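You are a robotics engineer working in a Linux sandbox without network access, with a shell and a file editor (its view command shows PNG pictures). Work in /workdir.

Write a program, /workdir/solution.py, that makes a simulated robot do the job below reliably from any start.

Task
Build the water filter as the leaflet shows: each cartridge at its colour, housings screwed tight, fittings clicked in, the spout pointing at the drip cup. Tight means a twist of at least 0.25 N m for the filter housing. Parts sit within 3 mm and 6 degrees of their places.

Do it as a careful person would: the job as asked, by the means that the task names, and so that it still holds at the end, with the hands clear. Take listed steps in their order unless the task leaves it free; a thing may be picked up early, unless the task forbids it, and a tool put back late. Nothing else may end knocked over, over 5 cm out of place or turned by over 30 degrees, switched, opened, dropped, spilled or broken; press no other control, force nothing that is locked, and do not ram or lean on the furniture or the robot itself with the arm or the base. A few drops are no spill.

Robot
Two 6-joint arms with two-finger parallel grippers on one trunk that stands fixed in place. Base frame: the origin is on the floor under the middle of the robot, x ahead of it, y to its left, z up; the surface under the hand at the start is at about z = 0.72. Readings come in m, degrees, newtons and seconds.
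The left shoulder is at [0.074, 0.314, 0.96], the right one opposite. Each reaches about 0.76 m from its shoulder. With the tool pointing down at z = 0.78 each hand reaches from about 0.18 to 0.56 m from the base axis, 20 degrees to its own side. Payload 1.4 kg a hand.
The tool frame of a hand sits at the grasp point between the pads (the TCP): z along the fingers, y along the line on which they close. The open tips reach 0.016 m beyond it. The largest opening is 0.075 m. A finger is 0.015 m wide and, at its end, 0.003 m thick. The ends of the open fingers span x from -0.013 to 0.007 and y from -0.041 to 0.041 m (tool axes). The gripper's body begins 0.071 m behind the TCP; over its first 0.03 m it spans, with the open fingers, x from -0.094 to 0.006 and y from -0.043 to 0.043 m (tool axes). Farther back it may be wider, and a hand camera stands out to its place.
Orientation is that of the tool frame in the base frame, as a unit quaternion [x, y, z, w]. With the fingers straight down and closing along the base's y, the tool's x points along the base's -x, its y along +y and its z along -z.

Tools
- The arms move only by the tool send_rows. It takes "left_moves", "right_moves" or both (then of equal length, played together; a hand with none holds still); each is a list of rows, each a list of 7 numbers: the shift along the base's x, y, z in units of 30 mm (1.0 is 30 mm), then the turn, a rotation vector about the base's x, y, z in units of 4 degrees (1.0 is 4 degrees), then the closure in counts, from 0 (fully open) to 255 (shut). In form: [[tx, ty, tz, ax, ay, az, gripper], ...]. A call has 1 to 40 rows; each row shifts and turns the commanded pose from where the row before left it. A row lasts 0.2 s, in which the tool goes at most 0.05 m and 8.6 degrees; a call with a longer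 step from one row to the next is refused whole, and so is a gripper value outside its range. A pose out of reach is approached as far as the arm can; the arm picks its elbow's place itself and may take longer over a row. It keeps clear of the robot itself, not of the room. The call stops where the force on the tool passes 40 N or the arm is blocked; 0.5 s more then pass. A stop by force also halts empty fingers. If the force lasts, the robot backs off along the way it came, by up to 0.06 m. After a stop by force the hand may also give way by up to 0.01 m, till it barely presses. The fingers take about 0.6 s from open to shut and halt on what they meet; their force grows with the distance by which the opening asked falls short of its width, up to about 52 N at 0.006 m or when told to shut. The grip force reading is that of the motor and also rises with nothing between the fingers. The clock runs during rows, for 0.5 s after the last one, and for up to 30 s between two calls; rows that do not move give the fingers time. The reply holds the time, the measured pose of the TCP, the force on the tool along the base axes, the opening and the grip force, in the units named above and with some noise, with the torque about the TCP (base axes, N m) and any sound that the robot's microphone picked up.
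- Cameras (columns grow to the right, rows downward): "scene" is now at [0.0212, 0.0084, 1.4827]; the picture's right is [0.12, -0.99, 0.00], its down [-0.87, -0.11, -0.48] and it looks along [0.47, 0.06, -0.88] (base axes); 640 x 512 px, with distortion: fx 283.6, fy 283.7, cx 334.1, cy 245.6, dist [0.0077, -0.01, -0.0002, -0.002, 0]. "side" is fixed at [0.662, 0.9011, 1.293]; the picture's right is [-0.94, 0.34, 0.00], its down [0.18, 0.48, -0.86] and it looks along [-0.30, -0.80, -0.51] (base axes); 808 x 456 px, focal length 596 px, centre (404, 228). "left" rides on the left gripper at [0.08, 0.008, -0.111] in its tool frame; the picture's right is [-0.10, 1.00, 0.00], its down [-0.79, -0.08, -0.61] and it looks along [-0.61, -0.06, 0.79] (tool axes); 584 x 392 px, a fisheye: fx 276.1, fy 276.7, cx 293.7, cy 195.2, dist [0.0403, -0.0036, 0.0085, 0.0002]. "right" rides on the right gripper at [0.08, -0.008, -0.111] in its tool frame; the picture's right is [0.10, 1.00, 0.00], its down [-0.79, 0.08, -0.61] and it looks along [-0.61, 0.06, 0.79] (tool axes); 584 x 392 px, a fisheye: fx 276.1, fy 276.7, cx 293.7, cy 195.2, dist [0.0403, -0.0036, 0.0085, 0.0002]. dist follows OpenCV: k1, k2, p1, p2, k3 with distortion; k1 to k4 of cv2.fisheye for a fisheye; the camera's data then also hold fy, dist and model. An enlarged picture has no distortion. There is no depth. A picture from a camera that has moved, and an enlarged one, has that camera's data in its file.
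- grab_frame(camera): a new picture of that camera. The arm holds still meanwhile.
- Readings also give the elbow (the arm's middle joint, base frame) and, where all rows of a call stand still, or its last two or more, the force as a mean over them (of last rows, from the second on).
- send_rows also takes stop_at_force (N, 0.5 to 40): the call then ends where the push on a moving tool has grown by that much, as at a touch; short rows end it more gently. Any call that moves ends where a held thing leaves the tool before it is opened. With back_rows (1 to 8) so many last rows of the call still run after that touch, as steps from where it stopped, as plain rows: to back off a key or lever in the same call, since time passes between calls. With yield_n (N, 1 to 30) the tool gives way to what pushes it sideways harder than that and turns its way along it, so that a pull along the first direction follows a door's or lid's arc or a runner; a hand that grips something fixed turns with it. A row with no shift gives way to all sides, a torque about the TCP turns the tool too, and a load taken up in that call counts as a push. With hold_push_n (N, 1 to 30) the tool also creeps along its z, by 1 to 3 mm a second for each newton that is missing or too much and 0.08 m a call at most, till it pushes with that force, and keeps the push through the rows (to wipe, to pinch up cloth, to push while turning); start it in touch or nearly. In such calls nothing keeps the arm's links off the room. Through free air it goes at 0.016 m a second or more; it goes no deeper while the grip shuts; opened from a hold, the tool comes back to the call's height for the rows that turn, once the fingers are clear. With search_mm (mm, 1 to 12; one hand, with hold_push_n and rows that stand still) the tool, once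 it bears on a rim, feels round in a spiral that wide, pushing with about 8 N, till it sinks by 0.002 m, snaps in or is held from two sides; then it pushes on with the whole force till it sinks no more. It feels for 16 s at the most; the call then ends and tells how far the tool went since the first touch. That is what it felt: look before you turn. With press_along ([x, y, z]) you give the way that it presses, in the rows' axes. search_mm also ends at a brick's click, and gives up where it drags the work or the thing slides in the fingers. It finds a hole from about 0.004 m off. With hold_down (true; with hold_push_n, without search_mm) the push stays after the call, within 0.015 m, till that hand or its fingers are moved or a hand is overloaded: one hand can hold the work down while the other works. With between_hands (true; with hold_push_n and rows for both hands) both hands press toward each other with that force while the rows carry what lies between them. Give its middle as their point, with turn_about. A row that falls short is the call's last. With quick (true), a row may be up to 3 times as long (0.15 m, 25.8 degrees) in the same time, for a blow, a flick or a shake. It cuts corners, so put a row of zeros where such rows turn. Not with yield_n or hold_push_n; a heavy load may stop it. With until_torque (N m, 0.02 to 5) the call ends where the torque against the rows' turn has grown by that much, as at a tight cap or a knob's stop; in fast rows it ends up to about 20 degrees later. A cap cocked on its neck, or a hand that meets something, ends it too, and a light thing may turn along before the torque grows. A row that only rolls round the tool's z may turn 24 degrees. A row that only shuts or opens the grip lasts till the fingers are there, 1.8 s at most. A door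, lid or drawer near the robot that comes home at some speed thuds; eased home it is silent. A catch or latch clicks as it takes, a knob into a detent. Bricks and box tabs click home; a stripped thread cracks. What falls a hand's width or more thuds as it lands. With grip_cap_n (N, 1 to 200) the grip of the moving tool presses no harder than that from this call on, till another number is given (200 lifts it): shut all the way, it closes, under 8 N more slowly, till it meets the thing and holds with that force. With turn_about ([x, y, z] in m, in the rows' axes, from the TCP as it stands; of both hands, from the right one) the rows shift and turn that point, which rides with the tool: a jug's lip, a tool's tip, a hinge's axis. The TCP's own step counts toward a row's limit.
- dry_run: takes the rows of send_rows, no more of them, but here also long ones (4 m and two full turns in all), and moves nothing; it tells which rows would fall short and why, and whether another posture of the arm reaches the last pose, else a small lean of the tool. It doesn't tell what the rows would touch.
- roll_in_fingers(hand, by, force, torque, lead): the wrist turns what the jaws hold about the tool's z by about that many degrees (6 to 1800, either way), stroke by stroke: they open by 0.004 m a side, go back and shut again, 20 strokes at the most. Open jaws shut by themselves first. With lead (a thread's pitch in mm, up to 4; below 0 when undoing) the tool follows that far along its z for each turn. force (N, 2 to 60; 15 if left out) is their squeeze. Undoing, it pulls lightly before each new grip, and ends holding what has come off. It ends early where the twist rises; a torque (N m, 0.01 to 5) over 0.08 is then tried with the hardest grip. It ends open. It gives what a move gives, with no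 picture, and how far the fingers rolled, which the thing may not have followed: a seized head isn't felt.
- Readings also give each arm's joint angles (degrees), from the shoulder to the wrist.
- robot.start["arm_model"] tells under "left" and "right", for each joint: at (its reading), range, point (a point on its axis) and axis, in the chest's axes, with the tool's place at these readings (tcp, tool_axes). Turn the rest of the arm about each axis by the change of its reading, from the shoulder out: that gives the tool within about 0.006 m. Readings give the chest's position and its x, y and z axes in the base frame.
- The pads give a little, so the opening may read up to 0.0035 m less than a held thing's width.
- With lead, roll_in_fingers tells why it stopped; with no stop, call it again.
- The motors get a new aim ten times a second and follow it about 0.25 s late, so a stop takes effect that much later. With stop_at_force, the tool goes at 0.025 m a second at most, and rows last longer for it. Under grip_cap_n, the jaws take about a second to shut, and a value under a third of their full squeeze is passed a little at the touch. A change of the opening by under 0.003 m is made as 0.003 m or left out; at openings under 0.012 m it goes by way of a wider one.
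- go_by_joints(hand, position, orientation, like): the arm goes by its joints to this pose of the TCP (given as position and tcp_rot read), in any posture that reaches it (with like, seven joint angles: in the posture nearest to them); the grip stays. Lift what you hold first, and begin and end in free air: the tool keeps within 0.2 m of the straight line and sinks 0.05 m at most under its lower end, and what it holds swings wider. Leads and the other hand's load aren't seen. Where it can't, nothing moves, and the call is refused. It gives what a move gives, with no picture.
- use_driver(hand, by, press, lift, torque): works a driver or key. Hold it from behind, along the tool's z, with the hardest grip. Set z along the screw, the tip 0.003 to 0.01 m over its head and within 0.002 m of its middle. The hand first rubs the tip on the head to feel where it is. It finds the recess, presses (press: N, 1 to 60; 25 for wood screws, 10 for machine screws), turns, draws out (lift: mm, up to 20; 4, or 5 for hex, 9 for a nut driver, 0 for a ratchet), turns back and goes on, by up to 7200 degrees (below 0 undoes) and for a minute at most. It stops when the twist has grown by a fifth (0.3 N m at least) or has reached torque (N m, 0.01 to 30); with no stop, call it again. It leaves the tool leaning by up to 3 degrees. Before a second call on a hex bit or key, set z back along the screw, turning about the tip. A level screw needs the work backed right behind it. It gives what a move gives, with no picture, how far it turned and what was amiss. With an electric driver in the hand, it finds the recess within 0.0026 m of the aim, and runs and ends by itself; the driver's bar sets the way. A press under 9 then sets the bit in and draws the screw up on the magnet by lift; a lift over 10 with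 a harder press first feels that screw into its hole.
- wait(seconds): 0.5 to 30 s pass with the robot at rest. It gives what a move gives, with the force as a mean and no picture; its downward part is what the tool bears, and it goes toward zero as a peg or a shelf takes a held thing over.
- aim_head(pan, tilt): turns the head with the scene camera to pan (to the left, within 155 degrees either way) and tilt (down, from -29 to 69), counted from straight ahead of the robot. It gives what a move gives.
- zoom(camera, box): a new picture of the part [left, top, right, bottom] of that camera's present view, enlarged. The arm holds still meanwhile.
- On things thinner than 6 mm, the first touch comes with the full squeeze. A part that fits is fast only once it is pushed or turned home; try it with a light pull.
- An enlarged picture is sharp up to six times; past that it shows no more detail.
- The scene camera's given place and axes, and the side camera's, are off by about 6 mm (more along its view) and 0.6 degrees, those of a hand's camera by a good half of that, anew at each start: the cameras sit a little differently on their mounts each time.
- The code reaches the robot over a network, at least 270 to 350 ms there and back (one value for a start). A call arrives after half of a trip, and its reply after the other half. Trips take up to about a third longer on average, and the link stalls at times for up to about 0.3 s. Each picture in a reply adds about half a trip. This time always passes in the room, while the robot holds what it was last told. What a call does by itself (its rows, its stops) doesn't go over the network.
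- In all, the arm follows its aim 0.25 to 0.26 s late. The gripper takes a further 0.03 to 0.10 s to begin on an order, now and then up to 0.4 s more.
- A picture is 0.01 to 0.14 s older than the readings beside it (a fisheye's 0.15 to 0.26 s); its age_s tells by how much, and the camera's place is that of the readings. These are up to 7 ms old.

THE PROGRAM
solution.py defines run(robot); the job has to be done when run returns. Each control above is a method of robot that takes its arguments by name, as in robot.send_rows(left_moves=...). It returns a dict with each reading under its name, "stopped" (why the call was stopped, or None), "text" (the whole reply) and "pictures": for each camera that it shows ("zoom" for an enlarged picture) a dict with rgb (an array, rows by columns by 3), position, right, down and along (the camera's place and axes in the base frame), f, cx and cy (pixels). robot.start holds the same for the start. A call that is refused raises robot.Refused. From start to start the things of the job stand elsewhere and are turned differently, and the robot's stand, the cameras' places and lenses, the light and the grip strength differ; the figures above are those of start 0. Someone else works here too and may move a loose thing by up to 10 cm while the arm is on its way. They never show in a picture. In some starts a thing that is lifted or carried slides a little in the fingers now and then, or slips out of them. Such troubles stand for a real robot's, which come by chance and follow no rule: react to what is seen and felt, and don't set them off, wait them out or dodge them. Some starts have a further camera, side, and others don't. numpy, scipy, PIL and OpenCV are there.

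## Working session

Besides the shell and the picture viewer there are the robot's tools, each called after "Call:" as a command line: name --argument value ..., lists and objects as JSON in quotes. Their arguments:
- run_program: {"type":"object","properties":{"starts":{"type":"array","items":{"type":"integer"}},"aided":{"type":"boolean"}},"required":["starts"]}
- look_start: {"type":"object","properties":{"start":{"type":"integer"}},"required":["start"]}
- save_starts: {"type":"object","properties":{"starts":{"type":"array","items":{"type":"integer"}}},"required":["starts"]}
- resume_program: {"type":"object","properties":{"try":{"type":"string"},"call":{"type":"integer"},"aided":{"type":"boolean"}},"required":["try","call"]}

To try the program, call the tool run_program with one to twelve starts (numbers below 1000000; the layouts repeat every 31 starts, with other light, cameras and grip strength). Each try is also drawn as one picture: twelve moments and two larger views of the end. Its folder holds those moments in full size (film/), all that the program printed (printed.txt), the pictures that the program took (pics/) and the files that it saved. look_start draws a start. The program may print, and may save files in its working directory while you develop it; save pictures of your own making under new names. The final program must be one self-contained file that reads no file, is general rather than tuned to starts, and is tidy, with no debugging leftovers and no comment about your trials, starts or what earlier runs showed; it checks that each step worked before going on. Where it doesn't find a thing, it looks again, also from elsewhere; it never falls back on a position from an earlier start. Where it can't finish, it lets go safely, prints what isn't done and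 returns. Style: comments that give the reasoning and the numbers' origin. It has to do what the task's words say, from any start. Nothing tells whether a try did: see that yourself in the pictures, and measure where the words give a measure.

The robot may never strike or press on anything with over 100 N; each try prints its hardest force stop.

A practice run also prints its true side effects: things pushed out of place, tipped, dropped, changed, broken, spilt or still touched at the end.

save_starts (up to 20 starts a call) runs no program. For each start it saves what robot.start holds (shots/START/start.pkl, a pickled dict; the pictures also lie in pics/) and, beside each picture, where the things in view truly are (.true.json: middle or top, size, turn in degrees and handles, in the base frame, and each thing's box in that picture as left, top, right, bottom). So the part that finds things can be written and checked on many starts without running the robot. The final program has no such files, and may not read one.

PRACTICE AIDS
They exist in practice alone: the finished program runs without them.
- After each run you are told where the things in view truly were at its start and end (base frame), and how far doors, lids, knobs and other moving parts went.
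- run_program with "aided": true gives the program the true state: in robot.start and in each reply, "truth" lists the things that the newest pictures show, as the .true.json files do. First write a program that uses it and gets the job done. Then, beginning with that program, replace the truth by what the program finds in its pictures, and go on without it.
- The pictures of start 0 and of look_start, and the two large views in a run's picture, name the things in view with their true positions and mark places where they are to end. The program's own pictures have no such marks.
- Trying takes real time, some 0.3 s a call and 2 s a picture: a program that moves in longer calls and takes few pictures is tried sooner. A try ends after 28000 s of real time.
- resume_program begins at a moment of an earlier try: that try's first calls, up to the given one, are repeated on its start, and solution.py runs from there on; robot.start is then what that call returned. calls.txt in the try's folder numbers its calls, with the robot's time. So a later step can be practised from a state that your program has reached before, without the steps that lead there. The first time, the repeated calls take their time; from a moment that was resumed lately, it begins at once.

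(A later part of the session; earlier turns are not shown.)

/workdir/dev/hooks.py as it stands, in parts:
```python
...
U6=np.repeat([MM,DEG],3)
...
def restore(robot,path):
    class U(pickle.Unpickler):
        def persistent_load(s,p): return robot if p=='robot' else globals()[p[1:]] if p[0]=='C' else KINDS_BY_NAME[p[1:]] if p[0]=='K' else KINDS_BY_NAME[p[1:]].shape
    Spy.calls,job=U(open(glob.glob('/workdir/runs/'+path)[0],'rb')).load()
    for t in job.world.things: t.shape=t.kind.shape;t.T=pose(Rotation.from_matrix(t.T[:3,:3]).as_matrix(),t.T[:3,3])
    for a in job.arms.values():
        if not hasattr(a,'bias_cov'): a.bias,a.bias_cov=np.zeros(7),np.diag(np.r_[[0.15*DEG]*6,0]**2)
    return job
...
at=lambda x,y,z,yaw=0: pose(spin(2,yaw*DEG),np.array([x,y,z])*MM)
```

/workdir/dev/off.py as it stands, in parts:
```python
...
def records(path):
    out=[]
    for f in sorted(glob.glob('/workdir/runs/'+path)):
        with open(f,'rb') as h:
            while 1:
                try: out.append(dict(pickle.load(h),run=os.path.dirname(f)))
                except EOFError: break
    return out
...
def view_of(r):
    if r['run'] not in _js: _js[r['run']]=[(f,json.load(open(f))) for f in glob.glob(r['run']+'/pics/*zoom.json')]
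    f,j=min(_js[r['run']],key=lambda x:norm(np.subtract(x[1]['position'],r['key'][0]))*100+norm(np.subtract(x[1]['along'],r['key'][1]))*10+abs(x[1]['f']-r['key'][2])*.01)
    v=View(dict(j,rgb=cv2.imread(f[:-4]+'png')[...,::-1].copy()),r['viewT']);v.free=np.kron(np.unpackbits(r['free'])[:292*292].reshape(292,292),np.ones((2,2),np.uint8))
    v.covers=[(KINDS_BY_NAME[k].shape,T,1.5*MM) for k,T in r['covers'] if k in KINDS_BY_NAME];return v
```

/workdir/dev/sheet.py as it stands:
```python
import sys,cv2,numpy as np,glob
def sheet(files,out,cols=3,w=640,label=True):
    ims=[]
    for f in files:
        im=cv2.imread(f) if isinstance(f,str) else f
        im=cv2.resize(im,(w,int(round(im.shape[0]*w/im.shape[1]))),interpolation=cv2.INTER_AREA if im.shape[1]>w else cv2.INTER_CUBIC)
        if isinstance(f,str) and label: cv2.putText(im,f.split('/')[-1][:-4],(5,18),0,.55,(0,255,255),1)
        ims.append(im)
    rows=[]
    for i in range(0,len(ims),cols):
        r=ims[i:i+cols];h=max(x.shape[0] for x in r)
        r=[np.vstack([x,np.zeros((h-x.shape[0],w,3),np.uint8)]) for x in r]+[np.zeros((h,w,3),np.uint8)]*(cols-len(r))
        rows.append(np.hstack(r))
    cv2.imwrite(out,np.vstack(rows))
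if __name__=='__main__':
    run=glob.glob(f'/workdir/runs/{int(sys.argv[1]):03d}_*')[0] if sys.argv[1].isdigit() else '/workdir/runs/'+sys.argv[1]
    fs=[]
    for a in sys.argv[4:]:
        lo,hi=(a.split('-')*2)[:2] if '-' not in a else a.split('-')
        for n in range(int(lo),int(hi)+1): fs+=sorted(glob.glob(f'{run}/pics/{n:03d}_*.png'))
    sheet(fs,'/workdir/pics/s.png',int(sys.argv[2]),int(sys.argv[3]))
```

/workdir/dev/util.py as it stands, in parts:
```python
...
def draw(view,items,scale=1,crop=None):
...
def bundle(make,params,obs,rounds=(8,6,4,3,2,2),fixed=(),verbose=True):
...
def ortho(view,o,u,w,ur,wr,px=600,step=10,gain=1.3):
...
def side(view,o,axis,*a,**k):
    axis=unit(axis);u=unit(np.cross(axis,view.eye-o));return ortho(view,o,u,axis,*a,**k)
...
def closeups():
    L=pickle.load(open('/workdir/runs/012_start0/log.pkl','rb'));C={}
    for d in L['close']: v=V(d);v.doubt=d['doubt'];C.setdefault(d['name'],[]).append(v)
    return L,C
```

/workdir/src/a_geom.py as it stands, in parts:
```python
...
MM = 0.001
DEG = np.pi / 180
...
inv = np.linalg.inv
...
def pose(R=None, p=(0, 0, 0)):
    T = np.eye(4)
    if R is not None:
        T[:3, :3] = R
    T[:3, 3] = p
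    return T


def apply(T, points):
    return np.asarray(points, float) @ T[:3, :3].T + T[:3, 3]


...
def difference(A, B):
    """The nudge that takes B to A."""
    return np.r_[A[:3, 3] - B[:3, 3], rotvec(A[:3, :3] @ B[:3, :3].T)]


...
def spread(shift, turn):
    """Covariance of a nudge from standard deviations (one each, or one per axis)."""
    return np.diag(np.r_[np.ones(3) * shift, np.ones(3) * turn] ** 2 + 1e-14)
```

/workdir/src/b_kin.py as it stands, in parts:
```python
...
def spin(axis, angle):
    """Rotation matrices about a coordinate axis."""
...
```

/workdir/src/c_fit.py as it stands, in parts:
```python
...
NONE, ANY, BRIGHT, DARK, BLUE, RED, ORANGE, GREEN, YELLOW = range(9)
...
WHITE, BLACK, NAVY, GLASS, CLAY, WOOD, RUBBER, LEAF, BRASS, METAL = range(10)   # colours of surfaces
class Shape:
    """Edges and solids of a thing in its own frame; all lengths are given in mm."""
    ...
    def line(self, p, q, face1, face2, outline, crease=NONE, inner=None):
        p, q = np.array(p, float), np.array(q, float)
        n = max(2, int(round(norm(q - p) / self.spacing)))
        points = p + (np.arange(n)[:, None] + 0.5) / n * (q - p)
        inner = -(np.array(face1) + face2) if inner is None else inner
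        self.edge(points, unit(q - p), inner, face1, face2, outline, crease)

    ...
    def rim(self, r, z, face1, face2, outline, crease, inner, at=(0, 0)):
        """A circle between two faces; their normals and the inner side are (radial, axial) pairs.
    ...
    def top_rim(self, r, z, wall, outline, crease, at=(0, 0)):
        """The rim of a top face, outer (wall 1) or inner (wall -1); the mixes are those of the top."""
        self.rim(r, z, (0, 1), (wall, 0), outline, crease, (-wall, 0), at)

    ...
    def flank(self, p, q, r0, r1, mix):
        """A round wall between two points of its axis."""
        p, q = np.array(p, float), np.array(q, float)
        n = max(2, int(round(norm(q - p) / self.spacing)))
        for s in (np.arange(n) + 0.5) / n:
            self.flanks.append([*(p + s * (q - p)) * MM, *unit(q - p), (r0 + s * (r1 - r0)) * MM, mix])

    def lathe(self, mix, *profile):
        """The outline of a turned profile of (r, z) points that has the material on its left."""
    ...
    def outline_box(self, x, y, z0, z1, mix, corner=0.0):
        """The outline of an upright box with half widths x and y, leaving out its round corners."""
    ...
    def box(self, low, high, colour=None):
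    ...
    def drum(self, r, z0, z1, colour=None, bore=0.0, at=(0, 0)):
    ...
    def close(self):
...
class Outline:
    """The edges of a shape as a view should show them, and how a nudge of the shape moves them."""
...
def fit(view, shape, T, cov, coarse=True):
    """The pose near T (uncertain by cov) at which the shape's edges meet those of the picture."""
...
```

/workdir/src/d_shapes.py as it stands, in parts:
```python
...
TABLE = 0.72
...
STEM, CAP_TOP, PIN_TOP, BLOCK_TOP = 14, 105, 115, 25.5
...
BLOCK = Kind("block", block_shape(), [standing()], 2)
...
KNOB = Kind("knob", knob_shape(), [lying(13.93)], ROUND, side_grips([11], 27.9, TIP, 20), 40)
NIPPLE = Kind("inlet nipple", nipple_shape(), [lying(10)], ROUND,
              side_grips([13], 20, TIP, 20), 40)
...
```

View /workdir/pics/s.png

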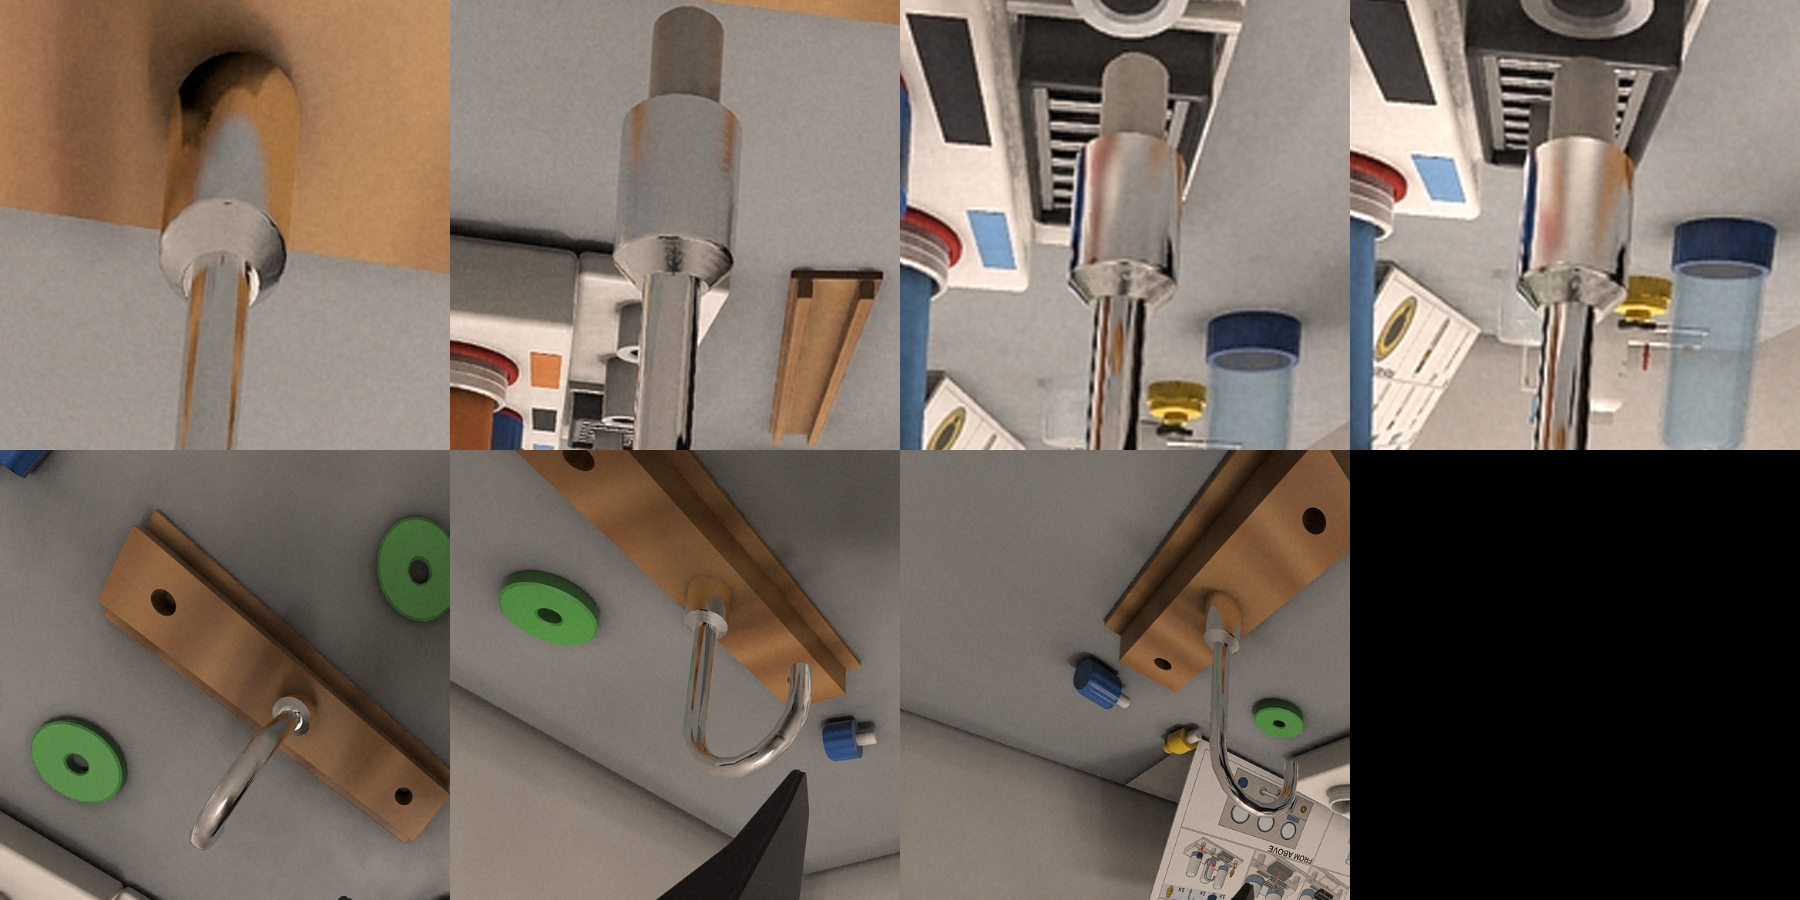

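```bash
cd /workdir; cat > /tmp/a.py <<'E'
import sys;sys.path[:0]=['/workdir/dev']
from off import *
import util
L,C=util.closeups()
R=[r for r in records('027_start0/fits.pkl') if r['kind']=='spout']
ims=[]
B0=pose(spin(2,-.6*DEG),[.422,-.229,TABLE])
views=C['spout']+[view_of(R[0])]
for v in views:
    f=fit(v,BLOCK.shape,B0,spread(4*MM,1*DEG));print(f.support,f.count,difference(f.T,B0)/U6)
    o=apply(f.T,Z*BLOCK_TOP*MM)
    if v is views[1] or v is views[2]: ims.append(util.ortho(v,o,f.T[:3,1],Z,(-40,90),(-10,120),600))
    if v is views[3]: ims.append(util.side(v,o,Z,(-30,30),(-15,45),600,5))
v=view_of(R[1]);T=R[1]['T0'];ims.append(util.side(v,T[:3,3],T[:3,2],(-30,30),(-22,38),600,5))
ims.append(util.draw(views[0],[(BLOCK.shape,fit(views[0],BLOCK.shape,B0,spread(4*MM,1*DEG)).T)]));ims[-1]=cv2.resize(ims[-1],(600,600))
while len(ims)%3: ims.append(ims[0]*0)
cv2.imwrite('pics/s.png',np.vstack([np.hstack(ims[i:i+3]) for i in range(0,len(ims),3)]))
E
python3 /tmp/a.py
```

```text
0.7034482758620689 145 [-1.423 -1.014 -1.211  0.862 -0.126  0.041]
0.7950819672131147 122 [ 0.788  1.58  -0.761  0.491  0.042 -0.27 ]
0.7153846153846154 130 [-2.503 -2.249  2.014 -2.115  0.551  0.45 ]
0.0 0 [0. 0. 0. 0. 0. 0.]
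```

View /workdir/pics/s.png

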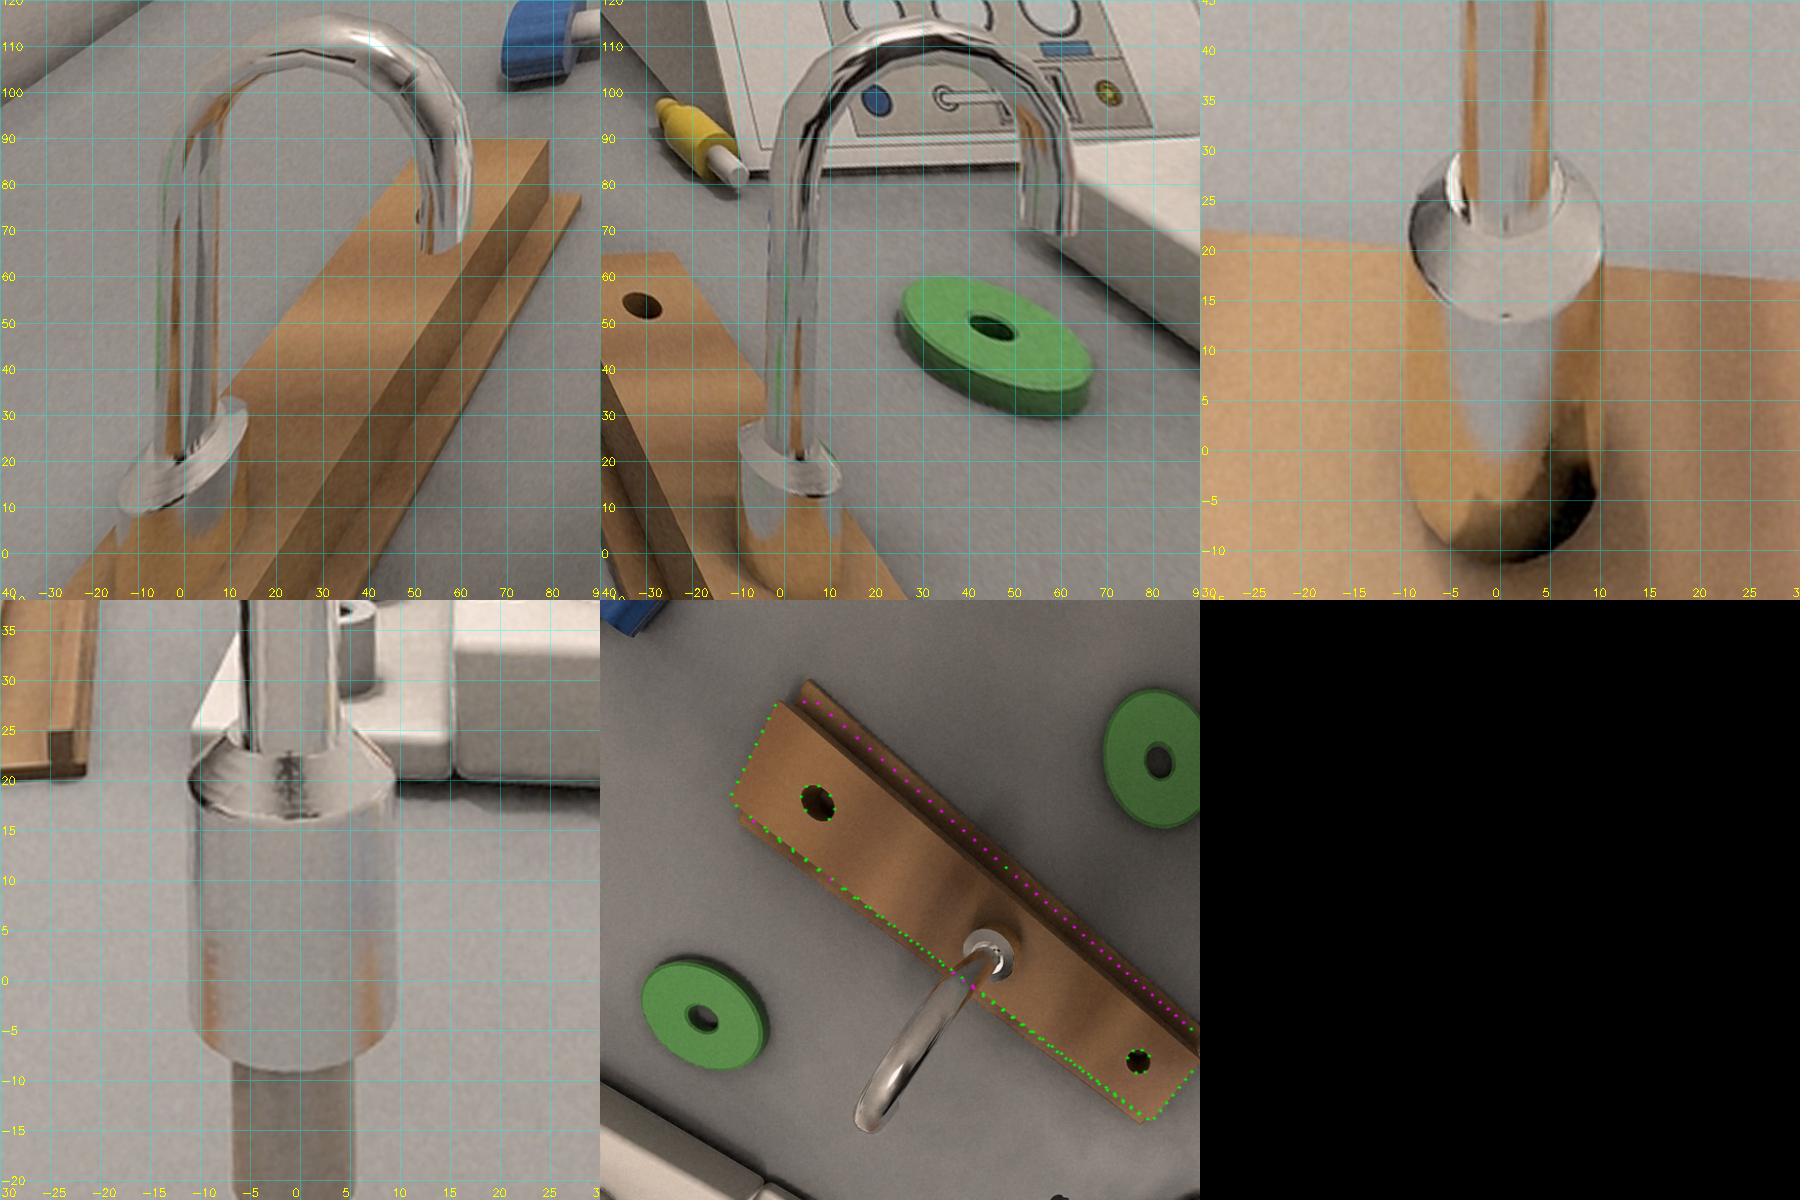

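```bash
cd /workdir; cat > /tmp/a.py <<'E'
import sys;sys.path[:0]=['/workdir/dev']
from off import *
import util
L,C=util.closeups()
R=[r for r in records('027_start0/fits.pkl') if r['kind']=='spout']
def block(p):
    s=Shape(5)
    for k in (1,-1):
        s.line((-p['l'],k*p['w'],p['h']),(p['l'],k*p['w'],p['h']),Z,k*Y,ANY,BRIGHT,-k*Y)
        s.line((k*p['l'],-p['w'],p['h']),(k*p['l'],p['w'],p['h']),Z,k*X,ORANGE,BRIGHT,-k*X)
        s.top_rim(p['r'],p['h'],-1,BRIGHT,BRIGHT,(k*p['x'],0))
    s.outline_box(p['L'],p['W'],0,p['f'],ORANGE)
    s.box((-p['l'],-p['w'],0),(p['l'],p['w'],p['h']),WOOD);s.box((-p['L'],-p['W'],0),(p['L'],p['W'],p['f']))
    return s.close()
B0=pose(spin(2,-.6*DEG),[.422,-.229,TABLE])
views=C['spout']+[view_of(R[0])]+C['disc']+C['knob']
for v in views: v.covers=[]
views=[v for v in views if Outline(v,BLOCK.shape,B0).count>30];print(len(views))
obs=[[v,B0,spread(np.array([3,3,.7])*MM,np.array([.3,.3,1])*DEG)] for v in views]
p=util.bundle(block,dict(l=97.8,w=20,h=25.5,r=5.55,x=75,L=97.8,W=30,f=4),obs,rounds=(12,8,6,4,3,2,2))
for o in obs: print(difference(o[1],B0)/U6)
ims=[cv2.resize(util.draw(o[0],[(block(p),o[1])]),(450,450)) for o in obs[:4]]
def spout(p):
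    s=Shape(2.0)
    s.lathe(ANY,(0,-p['sl']),(p['sr']-1,-p['sl']),(p['sr'],1-p['sl']),(p['sr'],-.5))
    s.drum(p['sr']-.3,.3-p['sl'],0,METAL)
    Rb=p['R'];bend=[(Rb-Rb*np.cos(a),0,p['bz']+Rb*np.sin(a)) for a in np.linspace(0,np.pi,13)]
    path=[(0,0,28)]+bend+[(2*Rb,0,70)]
    for a,b in zip(path,path[1:]): s.flank(a,b,p['tr'],p['tr'],ANY)
    s.rim(p['cr'],p['ch'],(.7,.7),(1,0),ANY,ANY,(-1,0))
    s.flank((0,0,1),(0,0,21),p['cr'],p['cr'],ANY)
    s.rim(p['cr'],0,(0,-1),(1,0),ANY,NONE,(-1,1))
    s.drum(p['cr'],0,p['ch'],METAL);s.drum(4.9,22,88,METAL);s.drum(4.9,70,88,METAL,at=(56.8,0))
    for q in bend[1::2]: s.box(np.subtract(q,3.5),np.add(q,3.5),METAL)
    return s.close()
ob=[]
for o in obs[:4]:
    v=o[0];v.covers=[(block(p),o[1],0)]
    ob.append([v,o[1]@at(0,0,p['h'],90),spread(.3*MM,np.array([.4,.4,3])*DEG)])
for r in R[1:]:
    v=view_of(r);T=r['T0'] if r is R[1] else v.T@inv(vprev.T)@Tprev
    if r is R[1]: T=T@inv(R[0]['T'])@ob[3][1];Tprev,vprev=T,v
    ob.append([v,T,spread(2*MM,1.5*DEG)])
P0=[o[1] for o in ob]
ps=util.bundle(spout,dict(sl=14,sr=6,R=28.2,bz=85,tr=5,cr=10,ch=22),ob,rounds=(16,12,8,6,4,3,2,2))
for o,T in zip(ob,P0): print(difference(o[1],T)/U6,difference(inv(o[0].T)@o[1],inv(vprev.T)@Tprev)/U6)
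ims+=[cv2.resize(util.draw(o[0],[(spout(ps),o[1])],2,1.05),(450,450)) for o in ob[:8]]
while len(ims)%4: ims.append(ims[0]*0)
cv2.imwrite('pics/s.png',np.vstack([np.hstack(ims[i:i+4]) for i in range(0,len(ims),4)]))
E
python3 /tmp/a.py
```

```text
4
12 0.621 0.35 
8 0.871 0.85 
6 0.891 0.84 
4 0.891 0.84 
3 0.895 0.84 
2 0.897 0.84 {'l': 98.47, 'w': 20.0, 'h': 22.87, 'r': 5.58, 'x': 75.4, 'L': 100.26, 'W': 29.99, 'f': 2.73}
2 0.895 0.84 {'l': 98.48, 'w': 20.0, 'h': 22.87, 'r': 5.58, 'x': 75.4, 'L': 100.26, 'W': 29.99, 'f': 2.72}
[-1.381 -0.924 -0.479 -0.183  0.07  -0.012]
[ 1.78   0.264  0.316  0.026  0.053 -0.284]
[ 1.924  1.483 -0.118  0.332 -0.303  0.057]
[ 0.259  1.525  0.992  0.07   0.07  -0.12 ]Traceback (most recent call last):
  File "/tmp/a.py", line 45, in <module>
    ps=util.bundle(spout,dict(sl=14,sr=6,R=28.2,bz=85,tr=5,cr=10,ch=22),ob,rounds=(16,12,8,6,4,3,2,2))
  File "/workdir/dev/util.py", line 44, in bundle
    Jp=np.stack([((view.project(apply(T,a.seen_from(eye)[0][ol.index]))-ol.pixels)*ol.normal).sum(1)/e for a,e in zip(alts,eps)],1)
                                        ~~~~~~~~~~~~~~~~~~~^^^^^^^^^^
IndexError: index 298 is out of bounds for axis 0 with size 298
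```

```bash
cd /workdir; sed -i 's/ps=util.bundle(spout,dict(sl=14,sr=6,R=28.2,bz=85,tr=5,cr=10,ch=22)/ps=util.bundle(spout,dict(sl=14.1,sr=6.03,R=28.2,bz=84.3,tr=5,cr=9.9,ch=22)/' /tmp/a.py; python3 /tmp/a.py | tail -24
```

```text
2 0.895 0.84 {'l': 98.48, 'w': 20.0, 'h': 22.87, 'r': 5.58, 'x': 75.4, 'L': 100.26, 'W': 29.99, 'f': 2.72}
[-1.381 -0.924 -0.479 -0.183  0.07  -0.012]
[ 1.78   0.264  0.316  0.026  0.053 -0.284]
[ 1.924  1.483 -0.118  0.332 -0.303  0.057]
[ 0.259  1.525  0.992  0.07   0.07  -0.12 ]
16 0.332 0.2 
12 0.577 0.35 
8 0.603 0.43 
6 0.753 0.57 
4 0.807 0.62 
3 0.821 0.62 
2 0.844 0.65 {'sl': 18.36, 'sr': 6.24, 'R': 28.42, 'bz': 84.95, 'tr': 4.54, 'cr': 9.62, 'ch': 22.8}
2 0.846 0.68 {'sl': 18.33, 'sr': 6.23, 'R': 28.46, 'bz': 84.99, 'tr': 4.56, 'cr': 9.64, 'ch': 22.81}
[ 0.174  0.09   0.017 -0.185 -0.227 -1.555] [-115.641  -72.665  165.028  -52.558  -43.289    9.079]
[-0.145  0.147 -0.178 -0.854  0.061  1.22 ] [-140.116  -60.135  189.313  -12.057  110.25   -33.631]
[-0.329  0.314 -0.036 -0.15  -0.125  1.29 ] [ -83.73  -121.689   98.306   -2.646   42.542   -5.211]
[ 0.244 -0.026  0.103  0.146  0.114  0.08 ] [ 11.477 -68.713   9.183   0.718  -0.171   1.174]
[-0.511 -0.164  0.605  1.122 -0.529 -1.557] [ 0.481  0.626 -0.178 -0.993 -1.657 -0.48 ]
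[-0.894  0.404  0.225  0.606  0.03  -0.873] [ 0.897  0.267  0.371 -0.555 -0.906  0.037]
[-1.324  0.43   0.142  0.243  0.928 -1.967] [ 1.334  0.151  0.394 -0.053 -2.133  0.485]
[-1.494  0.548 -0.005  0.147  1.005 -1.565] [ 1.512  0.03   0.495  0.064 -1.767  0.596]
[-1.776 -1.149 -0.034 -1.093  1.345 -1.397] [ 1.701  0.473 -1.166  1.309 -1.562  0.895]
[-1.473  0.325  0.105 -0.978  1.123 -1.787] [ 1.465  0.194  0.317  1.229 -1.887  0.584]
[-1.542  1.016  0.142  0.713  1.181 -1.472] [ 1.57   0.037  0.981 -0.489 -1.813  0.738]
```

View /workdir/pics/s.png

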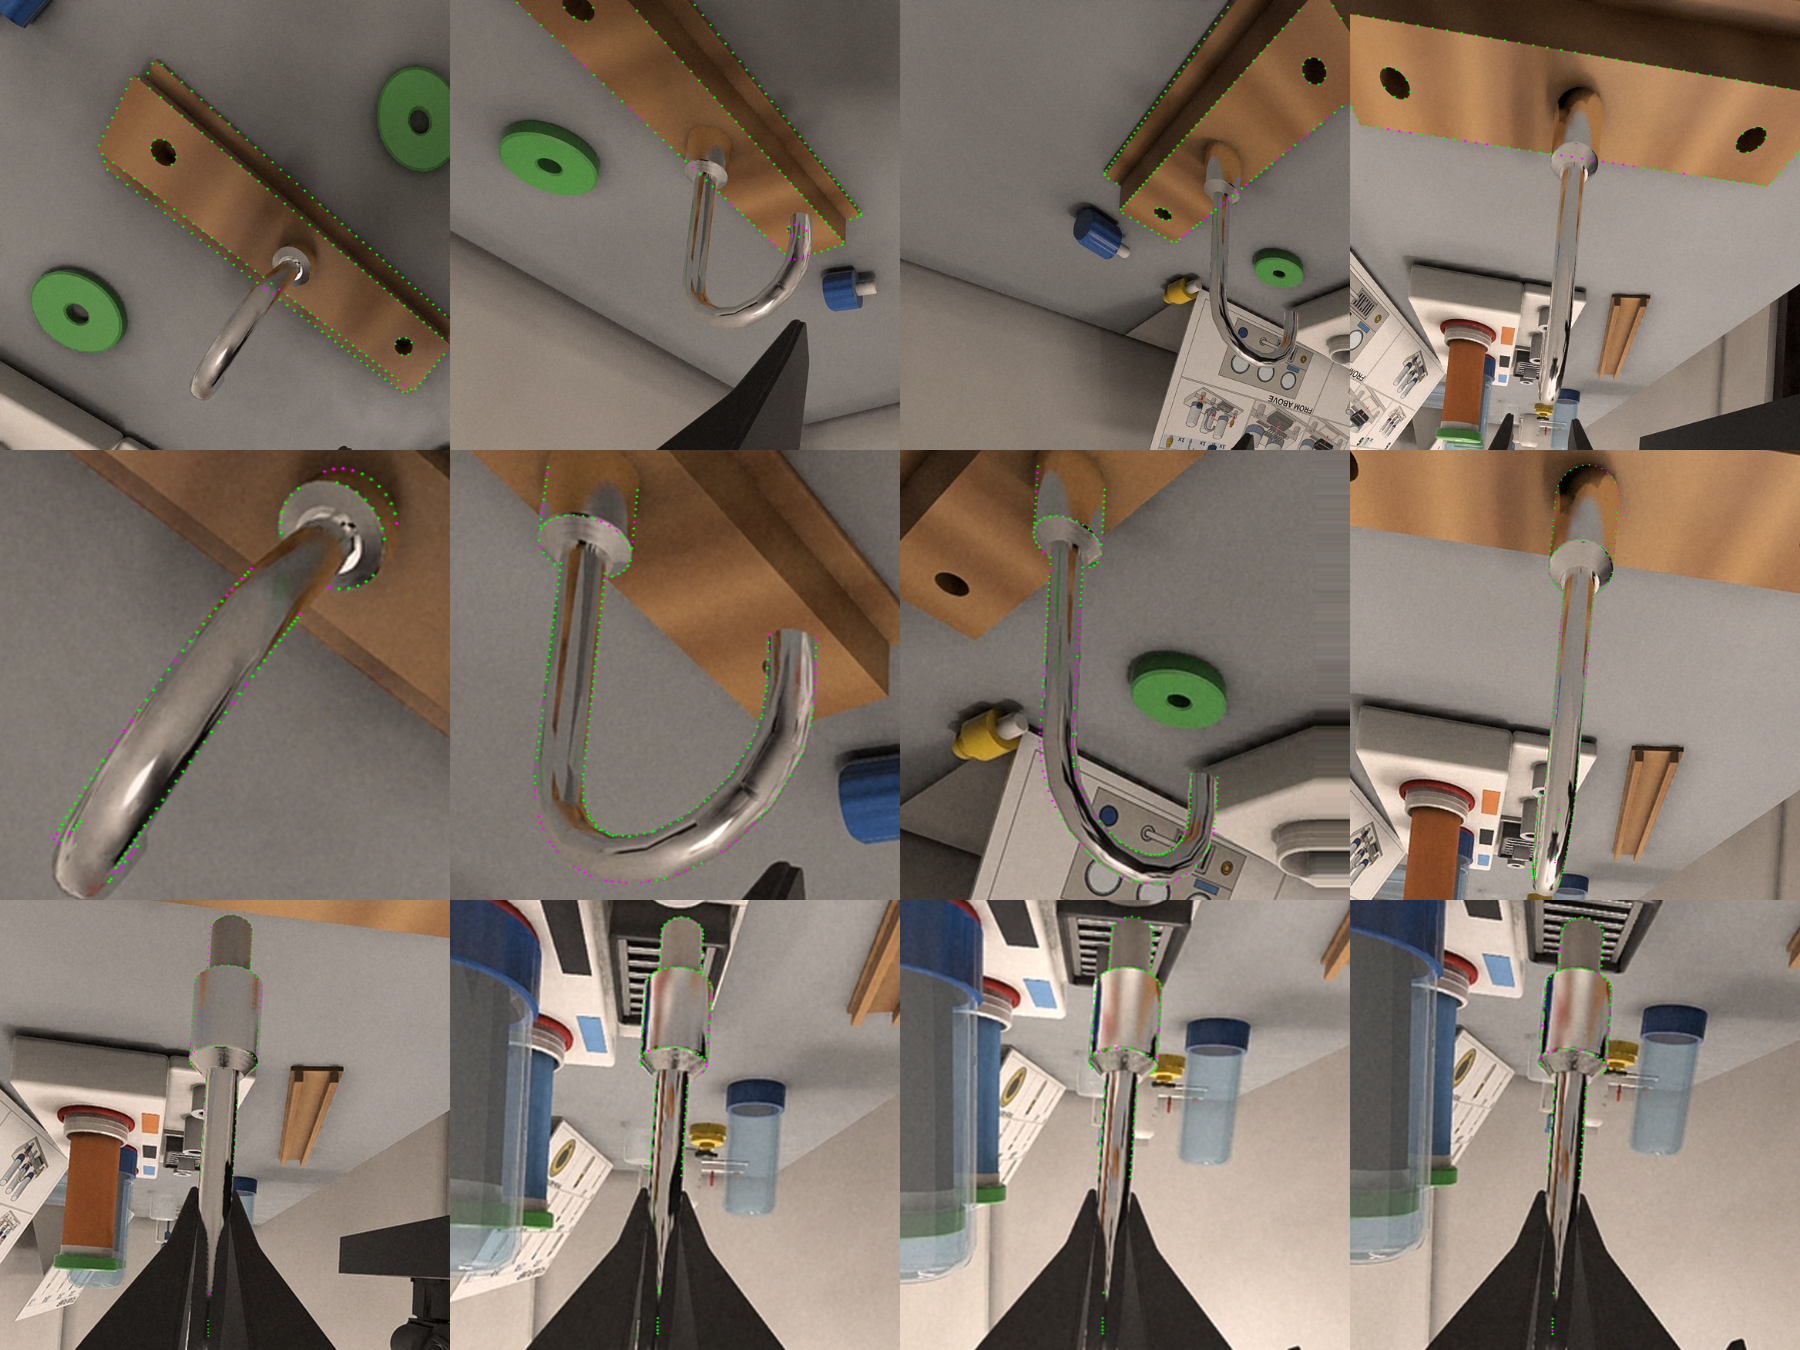

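```bash
cd /workdir; cat > /tmp/a.py <<'E'
import sys;sys.path[:0]=['/workdir/dev']
from off import *
import util
L,C=util.closeups()
job=restore(None,'013_start0/ck_cal.pkl');of=lambda k:[t for t in job.world.things if t.kind is k]
ims=[]
for name,k in (('knob',KNOB),('nipple',NIPPLE)):
    for v in C[name]:
        f=fit(v,k.shape,of(k)[0].T,spread(np.array([4,4,1])*MM,np.array([1,1,6])*DEG));print(name,f.support,f.count,f.T[:3,3],f.T[:3,2])
        ims.append(util.side(v,f.T[:3,3],f.T[:3,2],(-32,32),(-22,42),600,5))
cv2.imwrite('pics/s.png',np.vstack([np.hstack(ims[i:i+3]) for i in range(0,len(ims),3)]))
E
python3 /tmp/a.py
```

```text
knob 0.8351648351648352 91 [ 0.578 -0.236  0.733] [-0.239 -0.971  0.001]
knob 0.93 100 [ 0.579 -0.235  0.735] [-0.236 -0.972  0.003]
knob 0.8241758241758241 91 [ 0.579 -0.235  0.734] [-0.236 -0.972 -0.003]
nipple 0.6989247311827957 93 [ 0.596 -0.159  0.731] [ 0.993 -0.117 -0.016]
nipple 0.5583333333333333 120 [ 0.596 -0.159  0.731] [ 0.993 -0.119  0.008]
nipple 0.7280701754385965 114 [ 0.596 -0.158  0.731] [ 0.993 -0.118  0.014]
```

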